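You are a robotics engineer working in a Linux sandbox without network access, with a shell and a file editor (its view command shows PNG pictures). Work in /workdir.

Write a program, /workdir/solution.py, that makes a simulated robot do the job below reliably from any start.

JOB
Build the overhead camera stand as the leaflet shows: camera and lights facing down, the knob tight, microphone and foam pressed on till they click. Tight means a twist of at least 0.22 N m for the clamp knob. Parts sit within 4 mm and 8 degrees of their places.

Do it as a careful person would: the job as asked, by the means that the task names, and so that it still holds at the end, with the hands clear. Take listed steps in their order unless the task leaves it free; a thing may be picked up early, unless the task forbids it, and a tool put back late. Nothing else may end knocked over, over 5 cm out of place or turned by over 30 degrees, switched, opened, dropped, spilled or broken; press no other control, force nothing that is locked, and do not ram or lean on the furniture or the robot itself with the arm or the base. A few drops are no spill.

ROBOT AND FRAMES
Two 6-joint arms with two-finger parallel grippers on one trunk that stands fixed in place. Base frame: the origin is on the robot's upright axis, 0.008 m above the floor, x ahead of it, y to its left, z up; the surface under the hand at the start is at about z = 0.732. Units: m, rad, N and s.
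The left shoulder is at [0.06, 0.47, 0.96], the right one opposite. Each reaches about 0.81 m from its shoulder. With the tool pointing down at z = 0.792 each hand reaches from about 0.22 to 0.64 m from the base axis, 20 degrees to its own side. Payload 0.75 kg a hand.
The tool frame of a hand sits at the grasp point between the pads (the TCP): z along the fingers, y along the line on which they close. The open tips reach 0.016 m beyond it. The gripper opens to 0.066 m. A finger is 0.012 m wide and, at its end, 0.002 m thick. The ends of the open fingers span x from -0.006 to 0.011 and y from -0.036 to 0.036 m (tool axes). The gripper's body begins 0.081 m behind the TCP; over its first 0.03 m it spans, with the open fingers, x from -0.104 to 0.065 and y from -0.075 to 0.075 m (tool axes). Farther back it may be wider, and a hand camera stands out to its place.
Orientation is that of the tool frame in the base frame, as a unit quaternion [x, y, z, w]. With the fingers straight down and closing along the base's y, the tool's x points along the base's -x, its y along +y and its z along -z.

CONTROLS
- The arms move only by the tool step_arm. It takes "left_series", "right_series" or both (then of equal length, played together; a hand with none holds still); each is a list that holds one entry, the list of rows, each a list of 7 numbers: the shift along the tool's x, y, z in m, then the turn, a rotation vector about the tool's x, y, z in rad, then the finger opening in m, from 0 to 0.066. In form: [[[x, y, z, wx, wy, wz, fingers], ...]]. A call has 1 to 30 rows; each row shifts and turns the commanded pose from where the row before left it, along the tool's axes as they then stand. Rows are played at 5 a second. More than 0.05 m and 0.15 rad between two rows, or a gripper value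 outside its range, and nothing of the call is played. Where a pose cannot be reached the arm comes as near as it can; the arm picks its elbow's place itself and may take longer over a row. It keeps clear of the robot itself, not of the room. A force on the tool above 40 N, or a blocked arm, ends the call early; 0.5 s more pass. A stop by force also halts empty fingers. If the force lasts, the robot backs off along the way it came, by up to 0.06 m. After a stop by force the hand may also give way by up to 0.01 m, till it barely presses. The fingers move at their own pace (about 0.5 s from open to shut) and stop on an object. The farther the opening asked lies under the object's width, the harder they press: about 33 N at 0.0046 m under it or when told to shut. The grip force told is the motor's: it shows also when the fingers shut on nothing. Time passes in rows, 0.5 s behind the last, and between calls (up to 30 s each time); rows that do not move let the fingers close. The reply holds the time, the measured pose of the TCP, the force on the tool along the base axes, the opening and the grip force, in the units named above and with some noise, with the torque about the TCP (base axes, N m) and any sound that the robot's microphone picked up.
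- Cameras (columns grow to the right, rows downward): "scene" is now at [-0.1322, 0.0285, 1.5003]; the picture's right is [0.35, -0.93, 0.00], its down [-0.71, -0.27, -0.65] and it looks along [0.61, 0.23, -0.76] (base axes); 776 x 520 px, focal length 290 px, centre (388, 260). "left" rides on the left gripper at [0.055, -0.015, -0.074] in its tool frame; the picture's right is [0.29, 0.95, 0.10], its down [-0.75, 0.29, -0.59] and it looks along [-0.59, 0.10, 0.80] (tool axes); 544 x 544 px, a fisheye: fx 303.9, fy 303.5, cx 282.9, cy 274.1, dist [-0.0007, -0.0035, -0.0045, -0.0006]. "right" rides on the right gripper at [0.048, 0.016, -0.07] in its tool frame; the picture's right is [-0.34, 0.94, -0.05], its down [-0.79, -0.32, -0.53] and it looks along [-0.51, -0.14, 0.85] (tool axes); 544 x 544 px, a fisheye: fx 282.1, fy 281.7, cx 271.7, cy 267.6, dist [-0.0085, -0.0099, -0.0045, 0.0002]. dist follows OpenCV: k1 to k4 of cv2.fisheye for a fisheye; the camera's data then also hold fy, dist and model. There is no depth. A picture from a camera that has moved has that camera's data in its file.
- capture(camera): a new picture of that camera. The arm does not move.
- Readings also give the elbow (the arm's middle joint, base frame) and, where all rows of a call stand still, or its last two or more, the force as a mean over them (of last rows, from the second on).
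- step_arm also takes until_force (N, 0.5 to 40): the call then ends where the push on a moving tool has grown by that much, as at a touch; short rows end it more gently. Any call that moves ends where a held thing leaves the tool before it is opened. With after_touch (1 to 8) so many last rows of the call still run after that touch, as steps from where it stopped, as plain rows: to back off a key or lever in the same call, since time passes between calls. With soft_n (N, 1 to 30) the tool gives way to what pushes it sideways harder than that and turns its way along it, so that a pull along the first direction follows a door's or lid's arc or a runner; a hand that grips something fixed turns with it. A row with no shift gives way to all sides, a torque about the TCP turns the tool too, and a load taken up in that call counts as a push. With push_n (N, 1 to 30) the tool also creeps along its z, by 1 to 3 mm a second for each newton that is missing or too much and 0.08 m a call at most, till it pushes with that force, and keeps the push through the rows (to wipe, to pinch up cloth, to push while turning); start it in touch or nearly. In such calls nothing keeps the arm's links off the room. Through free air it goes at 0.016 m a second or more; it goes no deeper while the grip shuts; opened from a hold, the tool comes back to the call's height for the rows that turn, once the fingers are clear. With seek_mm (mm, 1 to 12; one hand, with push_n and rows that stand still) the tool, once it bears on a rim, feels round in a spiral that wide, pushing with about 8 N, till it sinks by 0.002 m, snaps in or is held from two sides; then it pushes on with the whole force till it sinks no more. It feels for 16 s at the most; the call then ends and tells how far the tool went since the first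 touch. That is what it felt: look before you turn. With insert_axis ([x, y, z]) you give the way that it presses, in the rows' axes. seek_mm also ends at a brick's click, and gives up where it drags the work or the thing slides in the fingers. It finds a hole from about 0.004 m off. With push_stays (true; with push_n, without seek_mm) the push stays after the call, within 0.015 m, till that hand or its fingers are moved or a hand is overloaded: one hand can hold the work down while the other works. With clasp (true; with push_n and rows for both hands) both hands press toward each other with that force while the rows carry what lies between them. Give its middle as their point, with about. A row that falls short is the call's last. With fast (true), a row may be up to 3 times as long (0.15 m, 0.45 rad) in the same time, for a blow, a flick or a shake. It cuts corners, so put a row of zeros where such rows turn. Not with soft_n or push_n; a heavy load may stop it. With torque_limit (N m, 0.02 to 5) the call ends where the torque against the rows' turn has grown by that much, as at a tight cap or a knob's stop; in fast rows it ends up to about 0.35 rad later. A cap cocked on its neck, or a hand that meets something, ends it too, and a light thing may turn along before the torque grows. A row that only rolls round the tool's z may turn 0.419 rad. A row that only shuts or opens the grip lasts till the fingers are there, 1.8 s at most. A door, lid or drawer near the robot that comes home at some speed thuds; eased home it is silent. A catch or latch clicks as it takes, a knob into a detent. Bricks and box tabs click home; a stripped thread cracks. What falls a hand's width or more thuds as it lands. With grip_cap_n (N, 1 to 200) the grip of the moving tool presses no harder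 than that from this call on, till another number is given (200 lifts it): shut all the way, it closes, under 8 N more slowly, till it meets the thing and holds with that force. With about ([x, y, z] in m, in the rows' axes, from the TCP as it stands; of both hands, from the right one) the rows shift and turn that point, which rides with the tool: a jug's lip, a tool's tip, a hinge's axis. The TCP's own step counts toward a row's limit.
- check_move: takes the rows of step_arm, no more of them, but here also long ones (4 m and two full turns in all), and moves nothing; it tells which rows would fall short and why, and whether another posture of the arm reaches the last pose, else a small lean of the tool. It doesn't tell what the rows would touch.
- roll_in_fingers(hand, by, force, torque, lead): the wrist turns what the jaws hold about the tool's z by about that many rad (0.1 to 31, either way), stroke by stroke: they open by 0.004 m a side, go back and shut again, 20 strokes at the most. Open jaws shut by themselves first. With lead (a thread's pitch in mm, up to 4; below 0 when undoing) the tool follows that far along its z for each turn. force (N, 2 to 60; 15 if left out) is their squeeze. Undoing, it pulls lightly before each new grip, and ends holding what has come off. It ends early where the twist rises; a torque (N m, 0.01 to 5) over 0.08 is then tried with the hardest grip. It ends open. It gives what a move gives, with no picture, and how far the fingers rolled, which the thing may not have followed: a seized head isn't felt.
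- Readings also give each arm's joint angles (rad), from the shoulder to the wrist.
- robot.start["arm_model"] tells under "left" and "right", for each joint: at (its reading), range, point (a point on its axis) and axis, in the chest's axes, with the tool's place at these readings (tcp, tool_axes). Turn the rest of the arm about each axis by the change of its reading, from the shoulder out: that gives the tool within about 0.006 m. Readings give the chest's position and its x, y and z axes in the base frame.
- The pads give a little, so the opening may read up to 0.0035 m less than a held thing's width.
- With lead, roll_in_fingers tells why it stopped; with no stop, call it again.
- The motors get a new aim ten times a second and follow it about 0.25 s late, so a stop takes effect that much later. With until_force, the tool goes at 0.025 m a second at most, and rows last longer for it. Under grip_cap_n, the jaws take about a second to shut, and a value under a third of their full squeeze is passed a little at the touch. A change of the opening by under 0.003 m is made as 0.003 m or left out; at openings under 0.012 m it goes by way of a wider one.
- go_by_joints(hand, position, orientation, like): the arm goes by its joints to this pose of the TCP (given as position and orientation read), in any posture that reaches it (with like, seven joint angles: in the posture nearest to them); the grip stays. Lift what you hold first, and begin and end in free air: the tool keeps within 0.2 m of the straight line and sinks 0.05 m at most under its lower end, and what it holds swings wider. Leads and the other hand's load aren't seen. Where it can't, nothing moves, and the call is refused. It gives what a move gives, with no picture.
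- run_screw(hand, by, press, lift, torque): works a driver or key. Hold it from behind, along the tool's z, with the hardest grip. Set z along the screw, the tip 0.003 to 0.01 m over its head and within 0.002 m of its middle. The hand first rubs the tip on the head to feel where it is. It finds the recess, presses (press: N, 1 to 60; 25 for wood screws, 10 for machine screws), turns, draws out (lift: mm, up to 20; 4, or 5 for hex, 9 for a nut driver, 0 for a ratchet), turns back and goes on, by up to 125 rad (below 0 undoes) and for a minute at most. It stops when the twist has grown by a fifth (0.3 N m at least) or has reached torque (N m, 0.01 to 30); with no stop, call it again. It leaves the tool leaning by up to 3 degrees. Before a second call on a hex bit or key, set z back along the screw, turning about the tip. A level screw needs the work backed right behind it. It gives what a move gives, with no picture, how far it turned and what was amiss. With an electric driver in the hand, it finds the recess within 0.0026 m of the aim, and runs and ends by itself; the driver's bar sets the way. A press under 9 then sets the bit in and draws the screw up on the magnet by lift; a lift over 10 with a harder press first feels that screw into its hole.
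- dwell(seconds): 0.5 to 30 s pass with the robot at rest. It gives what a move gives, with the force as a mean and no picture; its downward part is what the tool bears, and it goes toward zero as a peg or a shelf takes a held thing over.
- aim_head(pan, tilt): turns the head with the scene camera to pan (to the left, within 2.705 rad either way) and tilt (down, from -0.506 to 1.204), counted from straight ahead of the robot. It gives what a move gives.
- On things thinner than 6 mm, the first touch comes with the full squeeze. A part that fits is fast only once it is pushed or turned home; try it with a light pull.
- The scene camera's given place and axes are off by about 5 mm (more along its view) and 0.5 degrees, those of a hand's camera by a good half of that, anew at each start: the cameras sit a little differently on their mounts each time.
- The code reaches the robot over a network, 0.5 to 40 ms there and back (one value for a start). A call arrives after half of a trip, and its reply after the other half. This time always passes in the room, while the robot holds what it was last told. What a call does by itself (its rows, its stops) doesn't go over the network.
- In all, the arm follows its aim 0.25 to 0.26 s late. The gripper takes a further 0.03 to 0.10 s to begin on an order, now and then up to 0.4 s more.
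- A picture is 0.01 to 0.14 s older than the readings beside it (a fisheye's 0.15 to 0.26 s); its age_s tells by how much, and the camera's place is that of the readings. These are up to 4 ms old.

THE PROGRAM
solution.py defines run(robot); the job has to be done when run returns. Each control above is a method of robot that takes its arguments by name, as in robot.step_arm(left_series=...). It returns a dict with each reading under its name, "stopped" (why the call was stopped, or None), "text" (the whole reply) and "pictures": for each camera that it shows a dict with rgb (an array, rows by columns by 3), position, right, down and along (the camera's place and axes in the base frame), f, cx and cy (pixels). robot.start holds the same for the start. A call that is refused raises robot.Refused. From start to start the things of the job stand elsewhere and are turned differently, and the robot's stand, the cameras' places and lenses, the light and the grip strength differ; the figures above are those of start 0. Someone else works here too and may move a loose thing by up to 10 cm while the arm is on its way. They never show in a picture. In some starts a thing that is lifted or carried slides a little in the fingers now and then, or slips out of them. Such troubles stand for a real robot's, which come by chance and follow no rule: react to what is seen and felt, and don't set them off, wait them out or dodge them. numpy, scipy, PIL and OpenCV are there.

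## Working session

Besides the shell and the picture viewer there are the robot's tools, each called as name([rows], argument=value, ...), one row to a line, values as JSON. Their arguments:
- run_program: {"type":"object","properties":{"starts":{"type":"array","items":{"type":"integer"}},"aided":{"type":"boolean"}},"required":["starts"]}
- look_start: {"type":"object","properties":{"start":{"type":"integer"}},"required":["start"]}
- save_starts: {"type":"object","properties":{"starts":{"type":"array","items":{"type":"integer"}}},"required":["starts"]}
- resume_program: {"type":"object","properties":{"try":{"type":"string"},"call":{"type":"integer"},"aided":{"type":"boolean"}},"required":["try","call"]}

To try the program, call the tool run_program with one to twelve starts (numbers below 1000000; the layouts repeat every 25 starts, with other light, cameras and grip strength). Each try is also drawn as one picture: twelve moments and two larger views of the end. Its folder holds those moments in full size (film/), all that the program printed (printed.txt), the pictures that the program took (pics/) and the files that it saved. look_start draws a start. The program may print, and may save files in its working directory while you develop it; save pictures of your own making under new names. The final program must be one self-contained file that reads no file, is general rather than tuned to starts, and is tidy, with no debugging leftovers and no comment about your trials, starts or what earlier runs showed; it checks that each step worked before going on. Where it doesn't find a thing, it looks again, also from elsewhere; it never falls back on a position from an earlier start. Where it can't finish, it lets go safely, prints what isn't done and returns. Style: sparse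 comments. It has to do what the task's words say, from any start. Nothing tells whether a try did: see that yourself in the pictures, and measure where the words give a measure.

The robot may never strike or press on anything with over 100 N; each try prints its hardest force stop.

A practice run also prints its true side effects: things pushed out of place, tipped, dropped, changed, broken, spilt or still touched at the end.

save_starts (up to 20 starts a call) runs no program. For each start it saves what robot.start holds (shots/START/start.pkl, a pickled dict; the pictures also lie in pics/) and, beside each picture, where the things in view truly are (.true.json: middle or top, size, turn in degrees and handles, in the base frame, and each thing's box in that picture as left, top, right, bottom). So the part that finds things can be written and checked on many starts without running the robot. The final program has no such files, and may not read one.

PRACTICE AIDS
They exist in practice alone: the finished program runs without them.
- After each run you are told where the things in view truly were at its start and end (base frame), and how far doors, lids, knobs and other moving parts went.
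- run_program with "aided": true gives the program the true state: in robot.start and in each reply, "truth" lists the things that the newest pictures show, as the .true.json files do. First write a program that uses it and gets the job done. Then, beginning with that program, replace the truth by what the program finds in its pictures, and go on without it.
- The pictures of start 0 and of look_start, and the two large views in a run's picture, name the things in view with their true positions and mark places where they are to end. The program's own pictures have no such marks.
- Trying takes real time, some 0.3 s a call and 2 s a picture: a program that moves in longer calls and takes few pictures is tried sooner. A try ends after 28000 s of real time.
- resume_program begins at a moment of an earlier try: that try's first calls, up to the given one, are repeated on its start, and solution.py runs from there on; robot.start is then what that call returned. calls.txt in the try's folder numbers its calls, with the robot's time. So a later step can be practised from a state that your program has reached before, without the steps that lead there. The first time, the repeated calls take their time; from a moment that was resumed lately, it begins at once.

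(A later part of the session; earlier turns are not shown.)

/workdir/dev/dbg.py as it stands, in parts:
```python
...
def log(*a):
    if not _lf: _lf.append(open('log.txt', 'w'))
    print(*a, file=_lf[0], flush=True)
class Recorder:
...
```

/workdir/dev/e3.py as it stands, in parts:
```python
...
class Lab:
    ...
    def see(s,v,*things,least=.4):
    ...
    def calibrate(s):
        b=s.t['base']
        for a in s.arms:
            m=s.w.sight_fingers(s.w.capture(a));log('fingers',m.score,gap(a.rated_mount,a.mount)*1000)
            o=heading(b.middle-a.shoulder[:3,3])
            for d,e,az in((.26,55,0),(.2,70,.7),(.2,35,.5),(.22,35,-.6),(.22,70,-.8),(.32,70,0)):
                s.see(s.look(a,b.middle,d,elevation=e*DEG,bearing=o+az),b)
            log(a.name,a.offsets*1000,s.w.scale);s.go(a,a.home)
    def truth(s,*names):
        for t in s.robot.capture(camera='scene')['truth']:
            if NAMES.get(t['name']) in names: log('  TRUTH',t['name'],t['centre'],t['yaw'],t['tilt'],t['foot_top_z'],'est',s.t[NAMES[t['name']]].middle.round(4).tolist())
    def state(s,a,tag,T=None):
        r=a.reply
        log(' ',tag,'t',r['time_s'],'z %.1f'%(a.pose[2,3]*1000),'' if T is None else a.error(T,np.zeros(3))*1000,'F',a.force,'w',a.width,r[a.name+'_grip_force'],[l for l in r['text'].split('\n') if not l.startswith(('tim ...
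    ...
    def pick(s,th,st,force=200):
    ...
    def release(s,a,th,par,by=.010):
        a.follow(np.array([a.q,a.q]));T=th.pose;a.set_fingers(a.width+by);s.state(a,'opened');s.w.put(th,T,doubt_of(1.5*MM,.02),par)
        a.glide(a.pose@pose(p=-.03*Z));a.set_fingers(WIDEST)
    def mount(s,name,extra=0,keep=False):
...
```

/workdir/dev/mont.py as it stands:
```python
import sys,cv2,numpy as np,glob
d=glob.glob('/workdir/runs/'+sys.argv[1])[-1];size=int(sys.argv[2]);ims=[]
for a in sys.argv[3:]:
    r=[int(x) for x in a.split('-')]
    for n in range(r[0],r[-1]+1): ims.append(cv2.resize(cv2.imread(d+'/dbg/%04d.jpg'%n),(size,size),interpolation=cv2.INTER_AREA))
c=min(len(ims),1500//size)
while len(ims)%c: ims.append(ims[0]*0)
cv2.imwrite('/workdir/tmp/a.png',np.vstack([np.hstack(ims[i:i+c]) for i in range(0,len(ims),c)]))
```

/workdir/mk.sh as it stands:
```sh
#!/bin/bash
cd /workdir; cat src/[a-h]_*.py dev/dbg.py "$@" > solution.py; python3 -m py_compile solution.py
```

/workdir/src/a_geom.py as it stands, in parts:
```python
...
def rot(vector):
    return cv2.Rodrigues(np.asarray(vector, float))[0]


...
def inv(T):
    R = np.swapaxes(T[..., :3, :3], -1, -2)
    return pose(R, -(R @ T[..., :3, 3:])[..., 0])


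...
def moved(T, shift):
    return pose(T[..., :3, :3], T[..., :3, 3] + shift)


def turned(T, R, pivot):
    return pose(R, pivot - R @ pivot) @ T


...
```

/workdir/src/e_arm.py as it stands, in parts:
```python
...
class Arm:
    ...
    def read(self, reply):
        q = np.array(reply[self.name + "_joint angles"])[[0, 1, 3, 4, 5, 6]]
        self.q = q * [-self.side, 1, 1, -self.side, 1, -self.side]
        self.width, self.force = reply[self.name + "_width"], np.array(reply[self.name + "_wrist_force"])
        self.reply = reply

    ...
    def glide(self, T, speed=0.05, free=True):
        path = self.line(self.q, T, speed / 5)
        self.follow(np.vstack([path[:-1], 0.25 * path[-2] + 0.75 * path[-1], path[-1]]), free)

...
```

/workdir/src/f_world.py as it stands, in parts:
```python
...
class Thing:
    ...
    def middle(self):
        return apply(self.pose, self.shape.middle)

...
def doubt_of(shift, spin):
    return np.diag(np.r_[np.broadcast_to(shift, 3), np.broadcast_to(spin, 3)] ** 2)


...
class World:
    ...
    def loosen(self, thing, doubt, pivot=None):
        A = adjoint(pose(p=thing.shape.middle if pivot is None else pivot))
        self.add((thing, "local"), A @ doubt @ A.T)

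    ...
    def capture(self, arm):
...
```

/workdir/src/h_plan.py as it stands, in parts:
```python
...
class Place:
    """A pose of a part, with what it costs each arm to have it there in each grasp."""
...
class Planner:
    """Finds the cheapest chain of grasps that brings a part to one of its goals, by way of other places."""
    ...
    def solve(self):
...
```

```bash
cd /workdir && sed -n '/^pick/,$p' runs/012_start4/log.txt | cut -c1-170;  sed -n '/===== spacer/,$p' runs/012_start12/log.txt | grep -v "see .* sc 0.[5678]\|  pre \|  at \|stand base" | cut -c1-270
```

```text
pick base left q [-0.89  0.98  0.87  0.27  1.09  2.24] lean 15 cost 0.2
  see 13 left base sc 0.74 n 654 sur 0 [-0.53 -0.01 -0.02 -0.63  1.32 -0.5 ]
  pre t 64.4 z 825.0 [-1.3  -0.95  4.59  0.23 -2.77  1.47] F [-4.   5.   0.1] w 0.05 0.0 
  pre t 65.5 z 818.4 [ 0.23  0.91 -0.32  0.28 -2.94  2.08] F [-3.9  4.1  1.3] w 0.05 0.0 
  see 14 left base sc 0.70 n 517 sur 0 [-0.1   0.2   0.31  1.16 -0.49 -0.01]
  at t 67.0 z 799.5 [-0.34  0.42  1.37 -5.66  0.64 -2.72] F [-3.6  5.1  0.5] w 0.05 0.0 
  settled False t 70.9 z 800.6 [  0.59   0.4    0.32 -14.74  -7.85  -2.7 ] F [-1.6  3.3 -0.6] w 0.05 0.1 
  closed 36.5 t 72.0 z 800.5 [  0.44   0.19   0.4  -13.49  -9.34  -4.21] F [-2.1  4.7  0.7] w 0.0371 31.0 
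  lifted t 73.5 z 803.3 [  1.87  -4.03  22.19  -9.57 -26.61 -16.21] F [  4.   -4.  -11.4] w 0.0371 31.3 
  see 15 left base sc 0.65 n 417 sur 4 [ 0.3   1.78  0.37 40.82 -7.07  7.38]
  in hand vs plan [  0.8    2.68   1.18  49.38 -20.3    3.04]
  TRUTH stand base [0.426, 0.038, 0.781] -90.0 1 [0.747, 0.816] est [0.4226, 0.0388, 0.7833]
  up t 75.9 z 812.7  F [  5.9  -7.4 -14. ] w 0.0374 31.5 
  see 16 left base sc 0.30 n 436 sur 1 [  0.56   2.04   0.92  22.21 -17.41  -4.69]
  TRUTH stand base [0.419, 0.044, 0.786] -89.0 4 [0.747, 0.825] est [0.4143, 0.0445, 0.7952]
  dwell t 81.7 z 813.3  F [  5.7  -8.  -14.7] w 0.0374 30.7 
  see 17 left base sc 0.30 n 434 sur 0 [  0.57   2.16   0.86  25.61 -18.7   -5.48]
  TRUTH stand base [0.419, 0.044, 0.786] -89.0 4 [0.747, 0.825] est [0.4142, 0.0445, 0.7953]
===== spacer
```

```bash
cd /workdir && sed -n '/===== yoke/,$p' runs/012_start12/log.txt | grep -v "see .* base sc 0.[5678]\|  pre \|  at \|stand base" | cut -c1-170; python3 dev/mont.py 012_start12 370 34 35 41 43 45 46 48 49
```

```text
===== yoke
  see 31 left yoke sc 0.61 n 446 sur 5 [-0.95 -9.98  0.57  3.55  3.83 -5.3 ]
plan [('left', array([0.47, 0.39, 0.75]), np.float64(0.2)), ('left', array([0.44, 0.11, 0.95]), np.float64(1.3))]
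pick yoke left q [-0.18  0.7   1.54 -0.05  1.22 -0.01] lean 15 cost 0.2
  see 32 left yoke sc 0.60 n 260 sur 0 [ 0.17 -0.02  0.17 -6.9  -2.08 -1.18]
  see 33 left yoke sc 0.72 n 120 sur 21 [-0.1   1.   -2.19 -8.58 -0.77  1.09]
  settled True t 116.0 z 771.7 [-0.16  0.39 -0.61  1.21 -0.23 -0.6 ] F [ 0.9 -0.9  1.1] w 0.0415 0.0 
  closed 27.1 t 117.1 z 771.7 [-0.16  0.39 -0.61  1.21 -0.23 -0.6 ] F [0.2 0.4 1.7] w 0.0262 33.2 
  lifted t 118.6 z 797.1 [-0.9  -0.7  -0.38  0.93  2.86 -0.27] F [-0.9  0.2 -2.9] w 0.0262 33.3 
  see 34 left yoke sc 0.72 n 101 sur 3 [-0.29 -1.38  2.12  3.86  1.35 -0.55]
  in hand vs plan [ 0.08 -1.11  1.35  4.2   0.02 -1.08]
seat q [-0.8   0.48  1.21  0.13  1.31  2.33] lean 15 cost 1.3
  see 35 left yoke sc 0.62 n 97 sur 0 [-0.06 -0.05 -0.08 -7.29  1.58 -0.3 ]
  see 37 left post sc 0.44 n 11 sur 0 [ 0.01 -0.05  0.13  0.59 -2.46  0.58]
  see 39 right post sc 0.21 n 199 sur 0 [-0.02 -0.1  -0.5   0.22  2.11 -1.04]
  see 40 right yoke sc 0.64 n 144 sur 8 [ 2.03  0.85 -0.11  9.93  3.06  0.72]
  near t 133.6 z 1042.1 [ 0.03  0.29 -0.24  0.4   1.02  0.57] F [ 4.6 -4.6  1.2] w 0.0262 33.0 
  see 41 left yoke sc 0.57 n 101 sur 1 [-0.01 -0.08 -0.11 -3.38  1.01 -0.54]
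  see 42 left base sc 0.49 n 213 sur 1 [ 0.04 -0.09 -0.38  0.54  0.45 -0.75]
  see 43 left post sc 0.39 n 11 sur 0 [ 0.01 -0.06 -0.03  0.42  0.79 -0.9 ]
  see 45 right post sc 0.21 n 199 sur 0 [ 0.4  -0.15 -0.16 -1.12 -2.76 -5.29]
  see 46 right yoke sc 0.63 n 211 sur 2 [ 0.14  0.09  0.13  3.63 -1.41 -0.39]
  settled True 1.3s t 134.9 z 1041.2 [-0.01 -0.05 -0.49 -4.03  2.11  0.6 ] F [-3.2  3.6 -2.6] w 0.0262 32.8 
  h 68 t 136.1 z 1035.3 [0.22 0.22 0.48 0.51 0.57 0.64] F [ 4.6 -5.7  0.7] w 0.0262 33.3 
  h 65 t 137.2 z 1029.4 [ 0.97  1.76  3.33  3.7  -3.1   4.44] F [ 3.6 -3.5  1.2] w 0.0262 33.1 
  h 59 t 138.3 z 1026.8 [ 0.25  0.74 -0.05  2.7   1.15  3.65] F [ 3.4 -4.7  0.5] w 0.0262 33.3 
  h 47 t 139.9 z 1014.1 [ 0.29  0.79  0.65 -0.31 -1.07  5.5 ] F [ 5.2 -4.7  0.2] w 0.0262 33.3 
  h 35 t 141.2 z 1002.7 [ 0.71  0.82  0.07  0.91 -0.86  8.92] F [ 4.  -4.8 -0.1] w 0.0262 33.0 
  h 23 t 142.5 z 993.5 [ 0.61  2.6  -2.73 10.89  4.36  8.82] F [ 0.8 -0.8  4.1] w 0.0262 33.1 
  h 11 t 144.0 z 984.9 [-0.03  2.87 -6.13 18.    9.56  7.07] F [-1.1  0.   5.2] w 0.0264 32.9 
BLOCKED
  see 48 right post sc 0.35 n 132 sur 18 [ -0.69   1.53   3.88   1.34 -31.4    7.34]
  see 49 right yoke sc 0.62 n 289 sur 22 [ -0.93  -0.52   0.46  -8.64 -41.93  -6.55]
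  TRUTH lamp yoke [0.4, 0.108, 0.977] -95.0 3 [0.961, 0.992] est [0.4041, 0.1075, 0.9781]
  opened t 146.5 z 984.8  F [-0.6 -0.2 -1.1] w 0.0364 0.1 
  see 51 right post sc 0.29 n 176 sur 8 [  0.84  -0.54   2.99  15.92 -10.16  -3.03]
  see 52 right yoke sc 0.11 n 375 sur 3 [-0.05 -2.23  1.26 19.96 13.63 23.1 ]
  see 54 left post sc 0.27 n 40 sur 4 [  0.47  -0.41   0.62  10.24 -16.66  -1.98]
  see 55 left yoke sc 0.21 n 204 sur 12 [-4.03  5.65 -2.57 -4.22  6.49 -5.38]
RESULT yoke [  3.29  -0.93  17.38   5.27 -57.47 -15.37]
  TRUTH lamp yoke [0.401, 0.113, 0.951] -99.0 30 [0.91, 0.993] est [0.4036, 0.1072, 0.9779]
===== spacer
  see 56 left spacer sc 0.76 n 136 sur 3 [  1.16  -6.48   0.53  -9.95  -4.46 -17.7 ]
```

View /workdir/tmp/a.png

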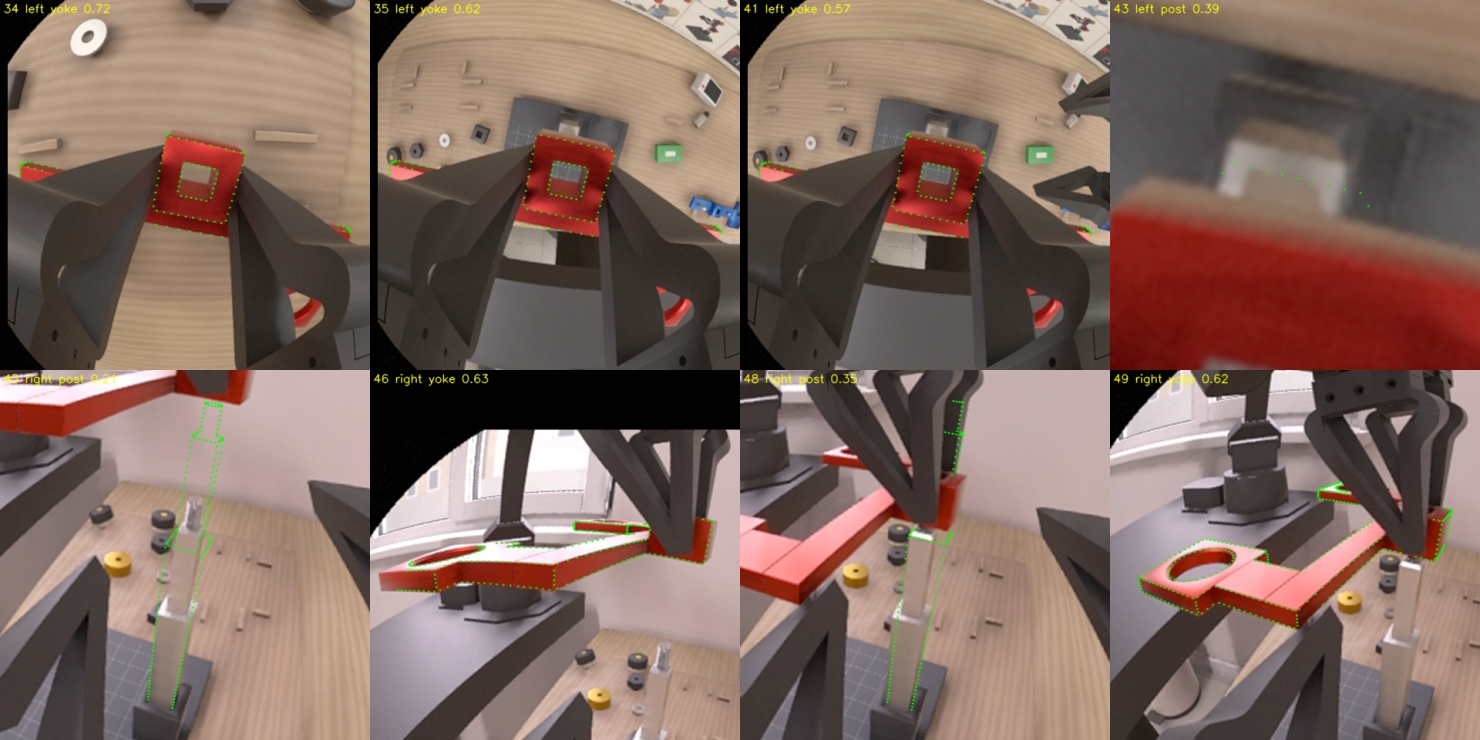

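```bash
cd /workdir && sed -n '/^seat/,/===== yoke/p' runs/012_start12/log.txt | sed '/===== yoke/q' | grep -v "  pre \|  at \|stand base" | cut -c1-170; sed -i 's/T=th.pose;a.set_fingers(a.width+by)/T=th.pose if par is None else s.seat(th)[1];a.set_fingers(a.width+by)/' dev/e3.py
cat > dev/e4.py <<'E'
def drag_base(s):
    b=s.t['base'];T=b.pose
    goal=turned(T,rot(Z*.7),b.middle)
    plan=Planner(s.w,b,[Place(b,goal)]).solve();a=s.pick(b,plan[0]);s.truth('base')
    for up in(0,.004):
      for G in(T,turned(T,rot(Z*.35),b.middle),goal,moved(goal,[0,.04,0]),moved(goal,[-.02,.04,0]),goal,T):
        G=moved(G,up*Z)@inv(b.local);a.glide(G,free=False);s.state(a,'drag',G);s.w.loosen(b,doubt_of(.002,.05));s.see(s.w.capture(a),b);s.truth('base')
    s.release(a,b,None);s.see(s.w.capture(a),b);s.truth('base')
def run(robot):
    robot=Recorder(robot);s=Lab(robot);s.calibrate();c=s.t['post'].middle
    if s.t['base'].middle[0]>.41: return drag_base(s)
    s.spots=[c[:2]+[0,d] for d in(-.1,0)]+[s.t['boom'].middle[:2],s.t['base'].middle[:2]+[-.05,-.16]]
    for n in('post','yoke','spacer','boom','washer'): s.mount(n)
    log('cpu',time.process_time())
    a=s.mount('knob',keep=True)
    for k in range(4):
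        a.read(robot.roll_in_fingers(hand=a.name,by=6.28,force=15,torque=.3,lead=2));s.state(a,'rolled %s'%a.reply['stopped']);log(a.q);s.truth('base','knob')
E
./mk.sh dev/e3.py dev/e4.py
```

```text
seat q [-0.4   0.63  1.73 -1.46  1.02 -0.96] lean 60 cost 3.8
  see 17 left post sc 0.75 n 123 sur 0 [ 0.08  0.04 -0.03  0.27 -0.13  1.34]
  see 18 left base sc 0.62 n 189 sur 2 [-0.25  0.32  0.23 -0.13 -0.14  5.16]
  see 19 right base sc 0.72 n 655 sur 1 [ 0.01  0.24  0.12  0.92 -2.25 -1.48]
  see 20 right post sc 0.59 n 116 sur 4 [-0.38  0.41  0.77 -2.71 -3.34  1.35]
  near t 86.3 z 912.1 [ 1.29  0.77  1.21 -0.98 -4.14  6.44] F [0.7 0.2 0.1] w 0.0185 33.3 
  see 21 left post sc 0.84 n 123 sur 0 [ 0.05 -0.08 -0.02 -0.46 -0.17 -2.38]
  see 22 left base sc 0.61 n 173 sur 2 [ 0.22 -0.34  0.14 -0.89 -1.83 -0.87]
  see 23 right base sc 0.71 n 626 sur 1 [ 0.04  0.02  0.13  1.87  1.18 -0.32]
  see 24 right post sc 0.60 n 125 sur 3 [-0.2  -0.19  0.22  0.43 -1.5  -1.55]
  settled True 4.2s t 90.5 z 911.1 [-0.97  0.01  1.06 -1.45 -7.89 -1.83] F [-0.5 -0.3 -2.7] w 0.0185 33.5 
  h 51 t 91.6 z 908.0 [ 0.06 -0.08 -0.79  4.76 -0.13 -0.18] F [ 1.2 -0.3  0.9] w 0.0185 32.6 
  h 48 t 92.8 z 908.2 [-0.77  0.36 -4.02  8.89  3.71 -2.62] F [-1.5  2.7  3.8] w 0.0185 33.2 
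  h 42 t 94.1 z 907.0 [-0.71  0.94 -8.77 17.27  6.44 -3.76] F [-1.6  2.5  6.6] w 0.0185 33.0 
BLOCKED
  see 25 right base sc 0.72 n 620 sur 0 [ 0.04  0.12 -0.05  0.5   1.09 -0.11]
  see 26 right post sc 0.61 n 124 sur 4 [  0.29  -1.52   0.33 -16.47   5.06  -2.33]
  TRUTH post [0.44, 0.106, 0.912] -94.0 1 [0.805, 1.02] est [0.4454, 0.1038, 0.9173]
  opened t 96.5 z 904.0  F [ 0.8 -1.1 -2.3] w 0.0285 0.1 
  see 27 right base sc 0.71 n 614 sur 1 [-0.11 -0.06  0.06  0.27  0.23  0.08]
  see 28 right post sc 0.27 n 127 sur 1 [-0.22  0.6   0.33  5.27 -8.95  1.15]
  see 29 left base sc 0.73 n 543 sur 9 [ 0.56  0.18  1.18 -2.73 -4.49 -2.03]
  see 30 left post sc 0.41 n 120 sur 2 [-3.28  1.06  0.16 12.9  17.66 -3.3 ]
RESULT post [-0.23  0.22 46.99 -0.84  8.34 -2.31]
  TRUTH post [0.44, 0.108, 0.865] -94.0 0 [0.757, 0.972] est [0.445, 0.1049, 0.9133]
===== yoke
```

run_program(starts=[12,4], aided=true)

```text
start 12: the program ran to its end; ended at 559 s after 338 calls; force stops 0; side effects: none; picture: runs/013_start12/film.png
truly, at the start (base frame, m): stand base middle [0.38, 0.112, 0.778], turned -94.0 degrees; post middle [0.526, 0.078, 0.755], turned -54.0 degrees; lamp yoke middle [0.499, 0.38, 0.763], turned 77.0 degrees; spacer block middle [0.406, 0.254, 0.752], turned 73.0 degrees; boom middle [0.332, -0.238, 0.767], turned -8.0 degrees; washer middle [0.389, 0.326, 0.754], turned -106.0 degrees; counterweight middle [0.324, 0.327, 0.754], turned -37.0 degrees; camera middle [0.559, -0.12, 0.76], turned 71.0 degrees; puck light middle [0.253, 0.44, 0.755], turned -141.0 degrees; puck light middle [0.351, 0.457, 0.759], turned 137.0 degrees; spare battery middle [0.425, -0.073, 0.754], turned 103.0 degrees; clamp knob middle [0.366, 0.392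, 0.755], turned 63.0 degrees; microphone middle [0.501, -0.125, 0.754], turned -123.0 degrees; foam windshield middle [0.457, -0.348, 0.75], turned -148.0 degrees; painting t-shirt middle [0.554, -0.705, 0.764], its own corners (two of the hem, then the upper outer ends) [[0.572, -0.712, 0.739], [0.535, -0.655, 0.739], [0.512, -0.619, 0.743], [0.623, -0.775, 0.739]], the middle of its top edge [0.549, -0.59, 0.739], 24% lying open
truly, at the end (base frame, m): stand base middle [0.38, 0.113, 0.778], turned -94.0 degrees; post middle [0.439, 0.109, 0.865], turned -94.0 degrees; lamp yoke middle [0.398, 0.111, 0.912], turned -94.0 degrees; spacer block middle [0.438, 0.109, 0.93], turned 176.0 degrees; boom middle [0.412, 0.11, 0.952], turned -94.0 degrees; washer middle [0.437, 0.109, 0.96], turned 90.0 degrees; counterweight middle [0.324, 0.327, 0.754], turned -37.0 degrees; camera middle [0.559, -0.12, 0.76], turned 71.0 degrees; puck light middle [0.252, 0.44, 0.755], turned -141.0 degrees; puck light middle [0.413, 0.427, 0.759], turned 137.0 degrees; spare battery middle [0.424, -0.073, 0.754], turned 103.0 degrees; clamp knob middle [0.438, 0.109, 0.978], turned -19.0 degrees; microphone middle [0.501, -0.125, 0.754], turned -123.0 degrees; foam windshield middle [0.457, -0.348, 0.75], turned -148.0 degrees; camera stand board middle [0.423, 0.101, 0.746], turned -89.0 degrees; camera stand leaflet middle [0.747, -0.056, 0.862], turned -102.0 degrees

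start 4: the program ran to its end; ended at 110 s after 109 calls; force stops 0; side effects: none; picture: runs/013_start4/film.png
truly, at the start (base frame, m): stand base middle [0.429, 0.036, 0.78], turned -91.0 degrees; post middle [0.574, 0.014, 0.757], turned -47.0 degrees; lamp yoke middle [0.635, 0.35, 0.762], turned 15.0 degrees; spacer block middle [0.545, 0.238, 0.754], turned -108.0 degrees; boom middle [0.471, -0.128, 0.767], turned -83.0 degrees; washer middle [0.451, 0.268, 0.755], turned 97.0 degrees; counterweight middle [0.453, 0.446, 0.752], turned -79.0 degrees; camera middle [0.382, -0.323, 0.761], turned -19.0 degrees; puck light middle [0.318, 0.287, 0.757], turned 48.0 degrees; puck light middle [0.382, 0.249, 0.761], turned -155.0 degrees; spare battery middle [0.486, -0.309, 0.756], turned -5.0 degrees; clamp knob middle [0.516, 0.178, 0.757], turned 24.0 degrees; microphone middle [0.489, -0.187, 0.756], turned 133.0 degrees; foam windshield middle [0.621, -0.186, 0.759], turned -92.0 degrees; camera stand board middle [0.483, 0.035, 0.748], turned -91.0 degrees
truly, at the end (base frame, m): stand base middle [0.445, 0.033, 0.78], turned -75.0 degrees; post middle [0.582, 0.004, 0.757], turned -50.0 degrees; lamp yoke middle [0.644, 0.342, 0.762], turned 19.0 degrees; spacer block middle [0.553, 0.228, 0.754], turned -108.0 degrees; boom middle [0.48, -0.139, 0.767], turned -83.0 degrees; washer middle [0.458, 0.259, 0.754], turned 93.0 degrees; counterweight middle [0.453, 0.445, 0.748], turned -79.0 degrees; camera middle [0.39, -0.333, 0.761], turned -19.0 degrees; puck light middle [0.322, 0.285, 0.753], turned 37.0 degrees; puck light middle [0.391, 0.238, 0.761], turned -155.0 degrees; spare battery middle [0.494, -0.319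, 0.756], turned -5.0 degrees; clamp knob middle [0.524, 0.168, 0.757], turned 24.0 degrees; microphone middle [0.494, -0.194, 0.756], turned 135.0 degrees; foam windshield middle [0.63, -0.197, 0.759], turned -92.0 degrees; camera stand board middle [0.493, 0.023, 0.748], turned -91.0 degrees; camera stand leaflet middle [0.81, 0.027, 0.876], turned -92.0 degrees
```

```bash
cd /workdir && sed -n '/in hand/,$p' runs/013_start4/log.txt | grep -v " see "| cut -c1-170;  sed -n '/===== post/,$p' runs/013_start12/log.txt | grep -v "see .* sc 0.[5678]\|  pre \|  at \|stand base\|lifted\|near\|opened" | cut -c1-270 | tail -120
```

```text
  in hand vs plan [  0.89   0.94   3.21  52.09 -19.62   3.17]
  TRUTH stand base [0.426, 0.039, 0.783] -90.0 2 [0.747, 0.818] est [0.4217, 0.0396, 0.7837]
  drag t 74.9 z 798.6 [  1.44  -4.15  -1.17  -2.65 -13.12 -21.45] F [-10.   11.5   3.9] w 0.0371 31.5 
  TRUTH stand base [0.427, 0.039, 0.78] -90.0 0 [0.747, 0.814] est [0.4234, 0.0396, 0.7807]
  drag t 77.1 z 796.2 [ 5.51  6.83  1.32  1.42  0.05 30.78] F [ 2.2 -5.  -1.1] w 0.0395 31.3 
  TRUTH stand base [0.423, 0.042, 0.78] -83.0 0 [0.747, 0.814] est [0.4198, 0.032, 0.7791]
  drag t 79.3 z 792.3 [ 9.49  8.29  5.17 -1.26 -9.82 37.91] F [-0.3 -3.  -3.1] w 0.0427 31.1 
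  TRUTH stand base [0.413, 0.046, 0.78] -70.0 0 [0.747, 0.814] est [0.4146, 0.0291, 0.7757]
  drag t 81.5 z 791.2 [17.03 21.55  6.29  8.23 -7.44 65.35] F [ 3.  -9.9 -4.2] w 0.0381 30.9 
  TRUTH stand base [0.407, 0.062, 0.78] -59.0 0 [0.747, 0.814] est [0.4058, 0.0572, 0.7746]
  drag t 83.3 z 791.1 [ 5.17  8.61  6.43  5.96  0.69 26.7 ] F [ 5.3 -9.1 -5. ] w 0.0371 31.6 
  TRUTH stand base [0.401, 0.069, 0.78] -54.0 0 [0.747, 0.814] est [0.3971, 0.0695, 0.7808]
  drag t 85.7 z 782.8 [  3.32  -9.05   7.95 -23.8  -23.17   8.69] F [-9.2 13.8  0.3] w 0.0385 31.1 
  TRUTH stand base [0.421, 0.047, 0.78] -55.0 0 [0.747, 0.814] est [0.4211, 0.0455, 0.7731]
  drag t 88.7 z 780.3 [ -4.95 -10.94  10.42 -10.49 -16.18 -32.8 ] F [-4.3  8.  -5. ] w 0.0403 30.9 
  TRUTH stand base [0.435, 0.031, 0.78] -77.0 0 [0.747, 0.814] est [0.4297, 0.0448, 0.7713]
  drag t 90.6 z 787.2 [ -1.7   -3.01   7.5   -4.96  -9.81 -17.12] F [ 3.8 -4.2 -8.3] w 0.0395 31.1 
  TRUTH stand base [0.431, 0.026, 0.783] -80.0 2 [0.747, 0.819] est [0.4268, 0.0383, 0.7772]
  drag t 92.8 z 781.9 [  8.81   3.68  12.8  -14.19 -18.86  38.34] F [ 4.  -5.6 -4.3] w 0.0374 30.6 
  TRUTH stand base [0.424, 0.034, 0.78] -74.0 0 [0.747, 0.814] est [0.4208, 0.0346, 0.7804]
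  drag t 95.0 z 779.1 [  7.64   8.57   6.6   -0.13 -10.69  42.3 ] F [ 4.  -7.6 -3.1] w 0.0406 31.3 
  TRUTH stand base [0.416, 0.038, 0.78] -63.0 0 [0.747, 0.814] est [0.4158, 0.0296, 0.778]
  drag t 97.2 z 777.3 [18.77 20.92  8.39  8.22 -8.12 48.72] F [  3.4 -11.1  -5.1] w 0.0374 31.0 
  TRUTH stand base [0.408, 0.055, 0.78] -54.0 0 [0.747, 0.814] est [0.4037, 0.056, 0.7807]
  drag t 99.0 z 776.6 [ 7.01 12.27  4.53 12.33  4.04 22.14] F [  5.  -10.1  -4.9] w 0.0371 31.0 
  TRUTH stand base [0.402, 0.063, 0.78] -51.0 0 [0.747, 0.814] est [0.3983, 0.0636, 0.781]
  drag t 101.0 z 775.8 [  3.05  -5.02   4.64 -20.56 -23.06  13.48] F [-11.5  13.8   3. ] w 0.0378 30.7 
  TRUTH stand base [0.424, 0.043, 0.78] -54.0 0 [0.747, 0.814] est [0.4201, 0.0434, 0.7807]
  drag t 104.1 z 776.5 [-14.13 -14.9    3.13   0.06  -6.09 -48.97] F [-4.4 10.4 -0.6] w 0.0406 30.8 
  TRUTH stand base [0.444, 0.033, 0.78] -75.0 0 [0.747, 0.814] est [0.4395, 0.0487, 0.7813]
  opened t 106.4 z 779.7  F [-6.2  5.4  1.8] w 0.0504 0.0 
  TRUTH stand base [0.445, 0.033, 0.78] -75.0 0 [0.747, 0.814] est [0.4405, 0.0477, 0.7824]
pick spacer left q [-0.31  0.56  1.9  -0.67  0.8  -1.16] lean 24 cost 0.8
  settled True t 199.6 z 763.9 [ 0.11 -0.28  0.43 -4.34  0.19  4.85] F [ 0.8 -0.5 -1.4] w 0.041 0.0 
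  closed 27.0 t 200.7 z 764.0 [ 0.5  -0.24  0.36 -4.44 -3.22  1.97] F [-0.6  0.2  0.1] w 0.0259 33.1 
  in hand vs plan [ 0.26  0.01  0.79 -3.46 -3.54  1.89]
seat q [-0.84  0.41  1.45  0.27  1.05  2.2 ] lean 23 cost 1.5
  see left post hidden
  see left post hidden
  see 71 right post sc 0.47 n 81 sur 3 [-0.14 -0.19  0.12 -0.06  0.52 -1.27]
  settled True 7.0s t 227.2 z 993.9 [ 0.    0.14  0.2  -1.45 -5.59  0.46] F [-0.7 -0.1 -0.9] w 0.0259 32.8 
  h 46 t 228.3 z 988.7 [-0.15  1.05  0.39  4.01 -0.99  7.53] F [ 1.5 -2.3  1.5] w 0.0259 32.8 
  h 43 t 229.5 z 985.6 [-0.83  0.4   0.5  -0.88  3.67  4.32] F [1.7 0.1 1.2] w 0.0259 33.5 
  h 37 t 230.6 z 980.0 [-0.3   0.46  0.14  0.11  0.3   1.31] F [0.7 0.1 1.3] w 0.0259 32.6 
  h 25 t 231.9 z 967.6 [-0.23  0.5   0.47 -1.19  0.62  4.26] F [1.  0.2 1.9] w 0.0259 33.1 
  h 13 t 233.3 z 955.3 [ 0.25  0.96  0.75 -1.26 -0.92 10.43] F [ 0.4 -0.5  1.4] w 0.0259 33.2 
  h 1 t 234.6 z 943.2 [-0.25  0.59  0.93  1.11  4.45  6.53] F [0.7 0.1 1.7] w 0.0259 33.2 
  h 0 t 235.7 z 943.3 [-0.46  0.68 -0.41  4.65  5.3  -0.08] F [-2.9  1.7  0.7] w 0.0259 33.1 
  h -3 t 236.8 z 941.9 [-0.68  0.75 -1.99  0.13  6.67  9.13] F [-0.5  2.3  6.3] w 0.0259 33.5 
  TRUTH spacer block [0.44, 0.107, 0.93] 174.0 1 [0.923, 0.937] est [0.4447, 0.106, 0.9312]
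  see 79 right post sc 0.24 n 84 sur 1 [ 0.05 -0.35  0.17 -1.7  -0.43  0.78]
  see 83 left post sc 0.34 n 40 sur 0 [-0.26  0.04 -0.06 -0.11  0.5   0.17]
RESULT spacer [  0.78  -1.48   0.02 -10.92  -5.76   2.87]
  TRUTH spacer block [0.438, 0.107, 0.93] 176.0 2 [0.923, 0.938] est [0.4431, 0.1059, 0.9316]
===== boom
plan [('right', array([ 0.34, -0.21,  0.75]), np.float64(2.1)), ('right', array([0.44, 0.11, 0.94]), np.float64(3.5))]
pick boom right q [0.47 0.83 1.5  0.52 1.5  0.33] lean 46 cost 2.1
  settled True t 263.8 z 776.2 [ 0.32 -0.49  0.03 -1.1   4.53 -1.51] F [-0.7 -0.7 -0.6] w 0.041 0.0 
  closed 27.0 t 264.9 z 776.2 [ 0.32 -0.49  0.03  0.28  4.16 -0.11] F [-1.1 -0.7  0.2] w 0.0263 32.5 
  in hand vs plan [ 0.97 -0.03  0.26 -2.99  7.79 -2.08]
seat q [0.86 0.85 0.75 0.54 0.94 2.32] lean 45 cost 4.2
  see right post hidden
  see 95 left post sc 0.39 n 93 sur 6 [ 0.6  -0.76  0.36 -0.34 -0.51  8.17]
  see right post hidden
  see 102 right spacer sc 0.95 n 18 sur 0 [ 0.02  0.04 -0.02 -0.19  0.75  1.59]
  see 104 left post sc 0.32 n 58 sur 4 [ 0.6  -0.65 -0.11 -3.   -2.49  9.42]
  settled False 8.2s t 287.3 z 995.0 [ 0.41  0.16  2.76  2.91 -1.03  2.57] F [ 3.2  4.8 -2.1] w 0.0263 33.1 
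  h 33 t 288.4 z 988.8 [-0.25  1.4   3.94  5.66 -9.11  4.65] F [ 0.8  2.4 -0.7] w 0.0263 33.2 
  h 30 t 289.5 z 986.6 [ 0.72  1.1   3.18  3.29 -8.68  3.  ] F [ 5.1  6.3 -1.1] w 0.0263 33.0 
  h 24 t 290.6 z 978.5 [ 2.03  0.59  5.29  8.35 -8.01 -3.47] F [-0.9 -2.1  0. ] w 0.0263 33.6 
  h 12 t 292.0 z 970.4 [ 0.77  1.32  1.33 -0.24 -6.41 -0.19] F [ 5.6  6.8 -1.4] w 0.0263 33.0 
  h 0 t 293.3 z 959.0 [ 0.54  0.95  1.05 -3.4  -4.47 -0.09] F [-1.7 -0.9  2.2] w 0.0263 32.7 
  h -3 t 294.4 z 959.8 [-0.97 -0.2  -2.74 -7.14  1.48  0.81] F [-4.9 -6.7  0.9] w 0.0263 33.2 
  see 111 left spacer sc 0.42 n 36 sur 1 [-0.04  0.15  0.23  2.26  6.57 -1.82]
  TRUTH boom [0.414, 0.111, 0.953] -95.0 1 [0.936, 0.969] est [0.419, 0.1094, 0.9534]
  see 114 left post sc 0.18 n 58 sur 1 [ 0.07 -0.38 -0.09 -2.26  0.18  0.13]
  see 116 left spacer sc 0.03 n 20 sur 0 [-0.01 -0.02  0.01 -0.64  0.28  0.33]
  see 119 right post sc 0.33 n 58 sur 1 [ 0.24 -0.24  0.02 -0.38 -1.43 -0.69]
RESULT boom [ 0.39 -1.24  0.82 43.25  9.53  8.17]
  TRUTH boom [0.412, 0.11, 0.952] -94.0 2 [0.932, 0.971] est [0.4174, 0.1085, 0.9526]
===== washer
plan [('left', array([0.4 , 0.33, 0.75]), np.float64(0.1)), ('left', array([0.44, 0.11, 0.96]), np.float64(1.2))]
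pick washer left q [-0.35  0.52  1.92 -0.12  0.87 -0.34] lean 7 cost 0.1
  settled True t 320.0 z 767.3 [-0.2  -0.2  -0.06 -9.87 -1.08 -6.54] F [ 1.8 -0.1 -2.4] w 0.0369 0.1 
  closed 23.2 t 321.1 z 767.6 [ -0.48  -0.41  -0.42 -11.35   0.39 -10.  ] F [1.6 0.6 0.3] w 0.0211 32.6 
  in hand vs plan [ -0.1    0.04  -0.75  14.42 -12.06  -9.9 ]
seat q [-0.78  0.59  1.    0.07  1.54  1.86] lean 8 cost 0.9
  see left post hidden
  see left spacer hidden
  see 132 right post sc 0.36 n 68 sur 2 [ 0.16 -0.55  0.1  -0.55 -0.29 -2.19]
  see left post hidden
  see left spacer hidden
  see 142 right post sc 0.48 n 49 sur 1 [ 0.06 -0.12 -0.07  0.21 -0.36 -0.86]
  settled False 8.2s t 345.7 z 991.2 [-0.26  0.43 -0.63  2.32 -6.02  0.39] F [ 2.2 -2.8  0.9] w 0.021 33.3 
  h 11 t 346.9 z 988.2 [ 0.06 -0.79 -2.65 -3.95  2.85  0.51] F [ 5.1 -4.4  2.9] w 0.0206 33.1 
  h 8 t 348.0 z 989.0 [-1.25  0.32 -6.41  4.71 12.42  2.48] F [ 2.2 -2.7 10.5] w 0.0206 33.1 
BLOCKED
  see 150 right spacer sc 0.15 n 25 sur 1 [-0.08  0.13  0.13  0.44 -1.52  2.39]
  TRUTH washer [0.441, 0.108, 0.974] 91.0 0 [0.972, 0.975] est [0.446, 0.1072, 0.9753]
  see 154 right post sc 0.25 n 65 sur 2 [ 0.13 -0.38 -0.03 -1.37 -1.68  0.91]
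  see 155 right yoke sc 0.45 n 213 sur 6 [-0.43 -0.28 -0.13 -1.32 -3.17  3.9 ]
  see 156 right spacer sc 0.28 n 24 sur 0 [ 0.04  0.03  0.04 -0.33 -0.95  0.68]
  see 158 right washer sc 0.48 n 48 sur 1 [ 0.45  0.37  1.01  9.25  7.94 -0.37]
  see 160 left post sc 0.39 n 16 sur 2 [-0.09 -0.11 -0.13  1.11 -1.92  1.5 ]
  see left spacer hidden
  see 163 left washer sc 0.16 n 55 sur 1 [ 1.36  0.22  0.81  0.22 -1.91 -0.12]
RESULT washer [0.35 0.56 0.85 8.4  7.62 0.02]
  TRUTH washer [0.439, 0.109, 0.971] 103.0 43 [0.959, 0.983] est [0.4453, 0.1069, 0.9613]
cpu 20.323279514
===== knob
  see 164 left knob sc 0.28 n 138 sur 2 [ 2.33 -4.98  2.01  0.36 11.64 11.01]
plan [('left', array([0.37, 0.39, 0.75]), np.float64(0.1)), ('left', array([0.44, 0.11, 0.96]), np.float64(0.2))]
pick knob left q [-0.27  0.38  2.17  0.08  0.74 -2.58] lean 7 cost 0.1
  see 165 left knob sc 0.35 n 138 sur 6 [  5.24  -2.42  -6.28  11.48 -50.24  25.07]
  see 166 left knob sc 0.30 n 138 sur 2 [ 3.33 -3.48 -1.62 33.84 -0.87  9.9 ]
  settled True t 375.3 z 770.5 [ 0.52  0.27 -0.32  0.05 -9.08  0.65] F [-0.8  0.   1.1] w 0.0426 0.0 
  closed 28.4 t 376.4 z 770.4 [-0.36  0.21 -0.26 -0.05 -4.91  3.41] F [-2.7 -0.6  2.1] w 0.0297 33.2 
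  see 167 left knob sc 0.27 n 138 sur 3 [-1.29 -1.55 -1.06 22.3  -0.51  0.73]
  in hand vs plan [ 0.08  0.31 -0.25 -4.4  -2.19  3.41]
seat q [-0.73  0.54  1.04 -0.03  1.47 -0.18] lean 8 cost 0.1
  see 168 left knob sc 0.22 n 138 sur 7 [ -0.96  -1.68  -0.97  18.69 -12.39   1.55]
  see left post hidden
  see 173 left washer sc 0.22 n 32 sur 4 [-2.23 -0.26 -1.21 -1.11  3.53  0.26]
  see 175 right post sc 0.46 n 53 sur 2 [-0.3  -0.35 -0.19  0.43  0.89 -0.12]
  see 179 right washer sc 0.37 n 39 sur 2 [-1.21 -0.39 -0.73 -2.65 -4.85  0.13]
  see 180 right knob sc 0.49 n 74 sur 12 [ -1.03  -3.34  -0.49 -17.03   3.86   4.46]
  see 181 left knob sc 0.21 n 138 sur 3 [-0.49  0.35  0.13 -0.81 -4.27 -0.43]
  see left post hidden
  see 184 left spacer sc 0.49 n 10 sur 0 [-0.   -0.    0.02  0.43  1.97  0.32]
  see 186 left washer sc 0.21 n 31 sur 2 [ 1.5   0.3   0.91 -0.46 -2.46 -0.07]
  see 192 right washer sc 0.35 n 41 sur 1 [-1.08 -0.33 -0.61  0.16 -2.56  0.09]
  see 193 right knob sc 0.19 n 67 sur 2 [-0.05  0.03  0.42  2.83  2.12 -2.02]
  settled True 0.0s t 391.9 z 1000.7 [-0.18 -0.   -0.14 -4.25 -1.35  0.46] F [ 6.7 -3.7  0.2] w 0.0297 33.3 
  h 9 t 393.8 z 997.1 [ 0.26  1.31 -1.55  5.29  0.16  1.13] F [ 4.8 -3.5  3.2] w 0.0297 32.8 
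  h 6 t 395.0 z 997.3 [-0.62  1.05 -4.71  6.94  8.17  3.31] F [ 3.8 -3.9  6.4] w 0.0297 33.4 
  h 0 t 396.3 z 998.2 [ -1.31   1.71 -11.26  20.55  21.58   0.04] F [ 2.3 -1.2 13.3] w 0.0297 33.2 
  h -3 t 397.8 z 993.3 [-0.99  1.39 -9.31 15.73 16.5   0.2 ] F [ 0.9 -0.8  9.8] w 0.0297 33.4 
  see 199 right washer sc 0.30 n 36 sur 1 [-0.68 -0.26 -0.34 -0.16  5.13 -0.05]
  see 200 right knob sc 0.20 n 63 sur 2 [-0.42  0.4   1.39 -4.38 -3.77  2.24]
  TRUTH clamp knob [0.44, 0.108, 0.979] -99.0 0 [0.969, 0.988] est [0.4459, 0.106, 0.9773]
  rolled the arm has no room for the strokes t 432.8 z 981.3  F [ 0.8 -1.3  0.1] w 0.0301 12.9 ['fingers rolled: 2.845', 'strokes: 5', 'stopped: the arm has no room for the strokes']
[-0.74  0.51  1.1  -0.02  1.44  2.89]
  TRUTH clamp knob [0.439, 0.109, 0.978] 96.0 1 [0.968, 0.988] est [0.4474, 0.1057, 0.9674]
  rolled the arm has no room for the strokes t 486.6 z 959.5  F [-0.4  1.4 -0.4] w 0.0371 12.8 ['fingers rolled: 1.693', 'strokes: 4', 'stopped: the arm has no room for the strokes']
[-0.75  0.53  1.15 -0.01  1.39  3.04]
  TRUTH clamp knob [0.439, 0.107, 0.978] -20.0 0 [0.968, 0.987] est [0.4466, 0.1042, 0.9455]
  rolled the twist at the wrist rose to the torque asked for t 509.9 z 958.8  F [-1.4  1.  -0.5] w 0.0562 0.1 ['fingers rolled: 1.117', 'strokes: 2', 'stopped: the twist at the wrist rose to the torque asked for']
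[-0.74  0.53  1.15 -0.02  1.39  2.52]
  TRUTH clamp knob [0.438, 0.108, 0.978] -20.0 0 [0.968, 0.988] est [0.4474, 0.1082, 0.9447]
  rolled the twist at the wrist rose to the torque asked for t 559.4 z 960.2  F [ 1.7 -1.2  1.2] w 0.066 0.1 ['fingers rolled: 0.0', 'strokes: 2', 'stopped: the twist at the wrist rose to the torque asked for']
[-0.74  0.53  1.15 -0.03  1.39 -0.47]
  TRUTH clamp knob [0.438, 0.109, 0.978] -19.0 0 [0.968, 0.988] est [0.4379, 0.1093, 0.9445]
```

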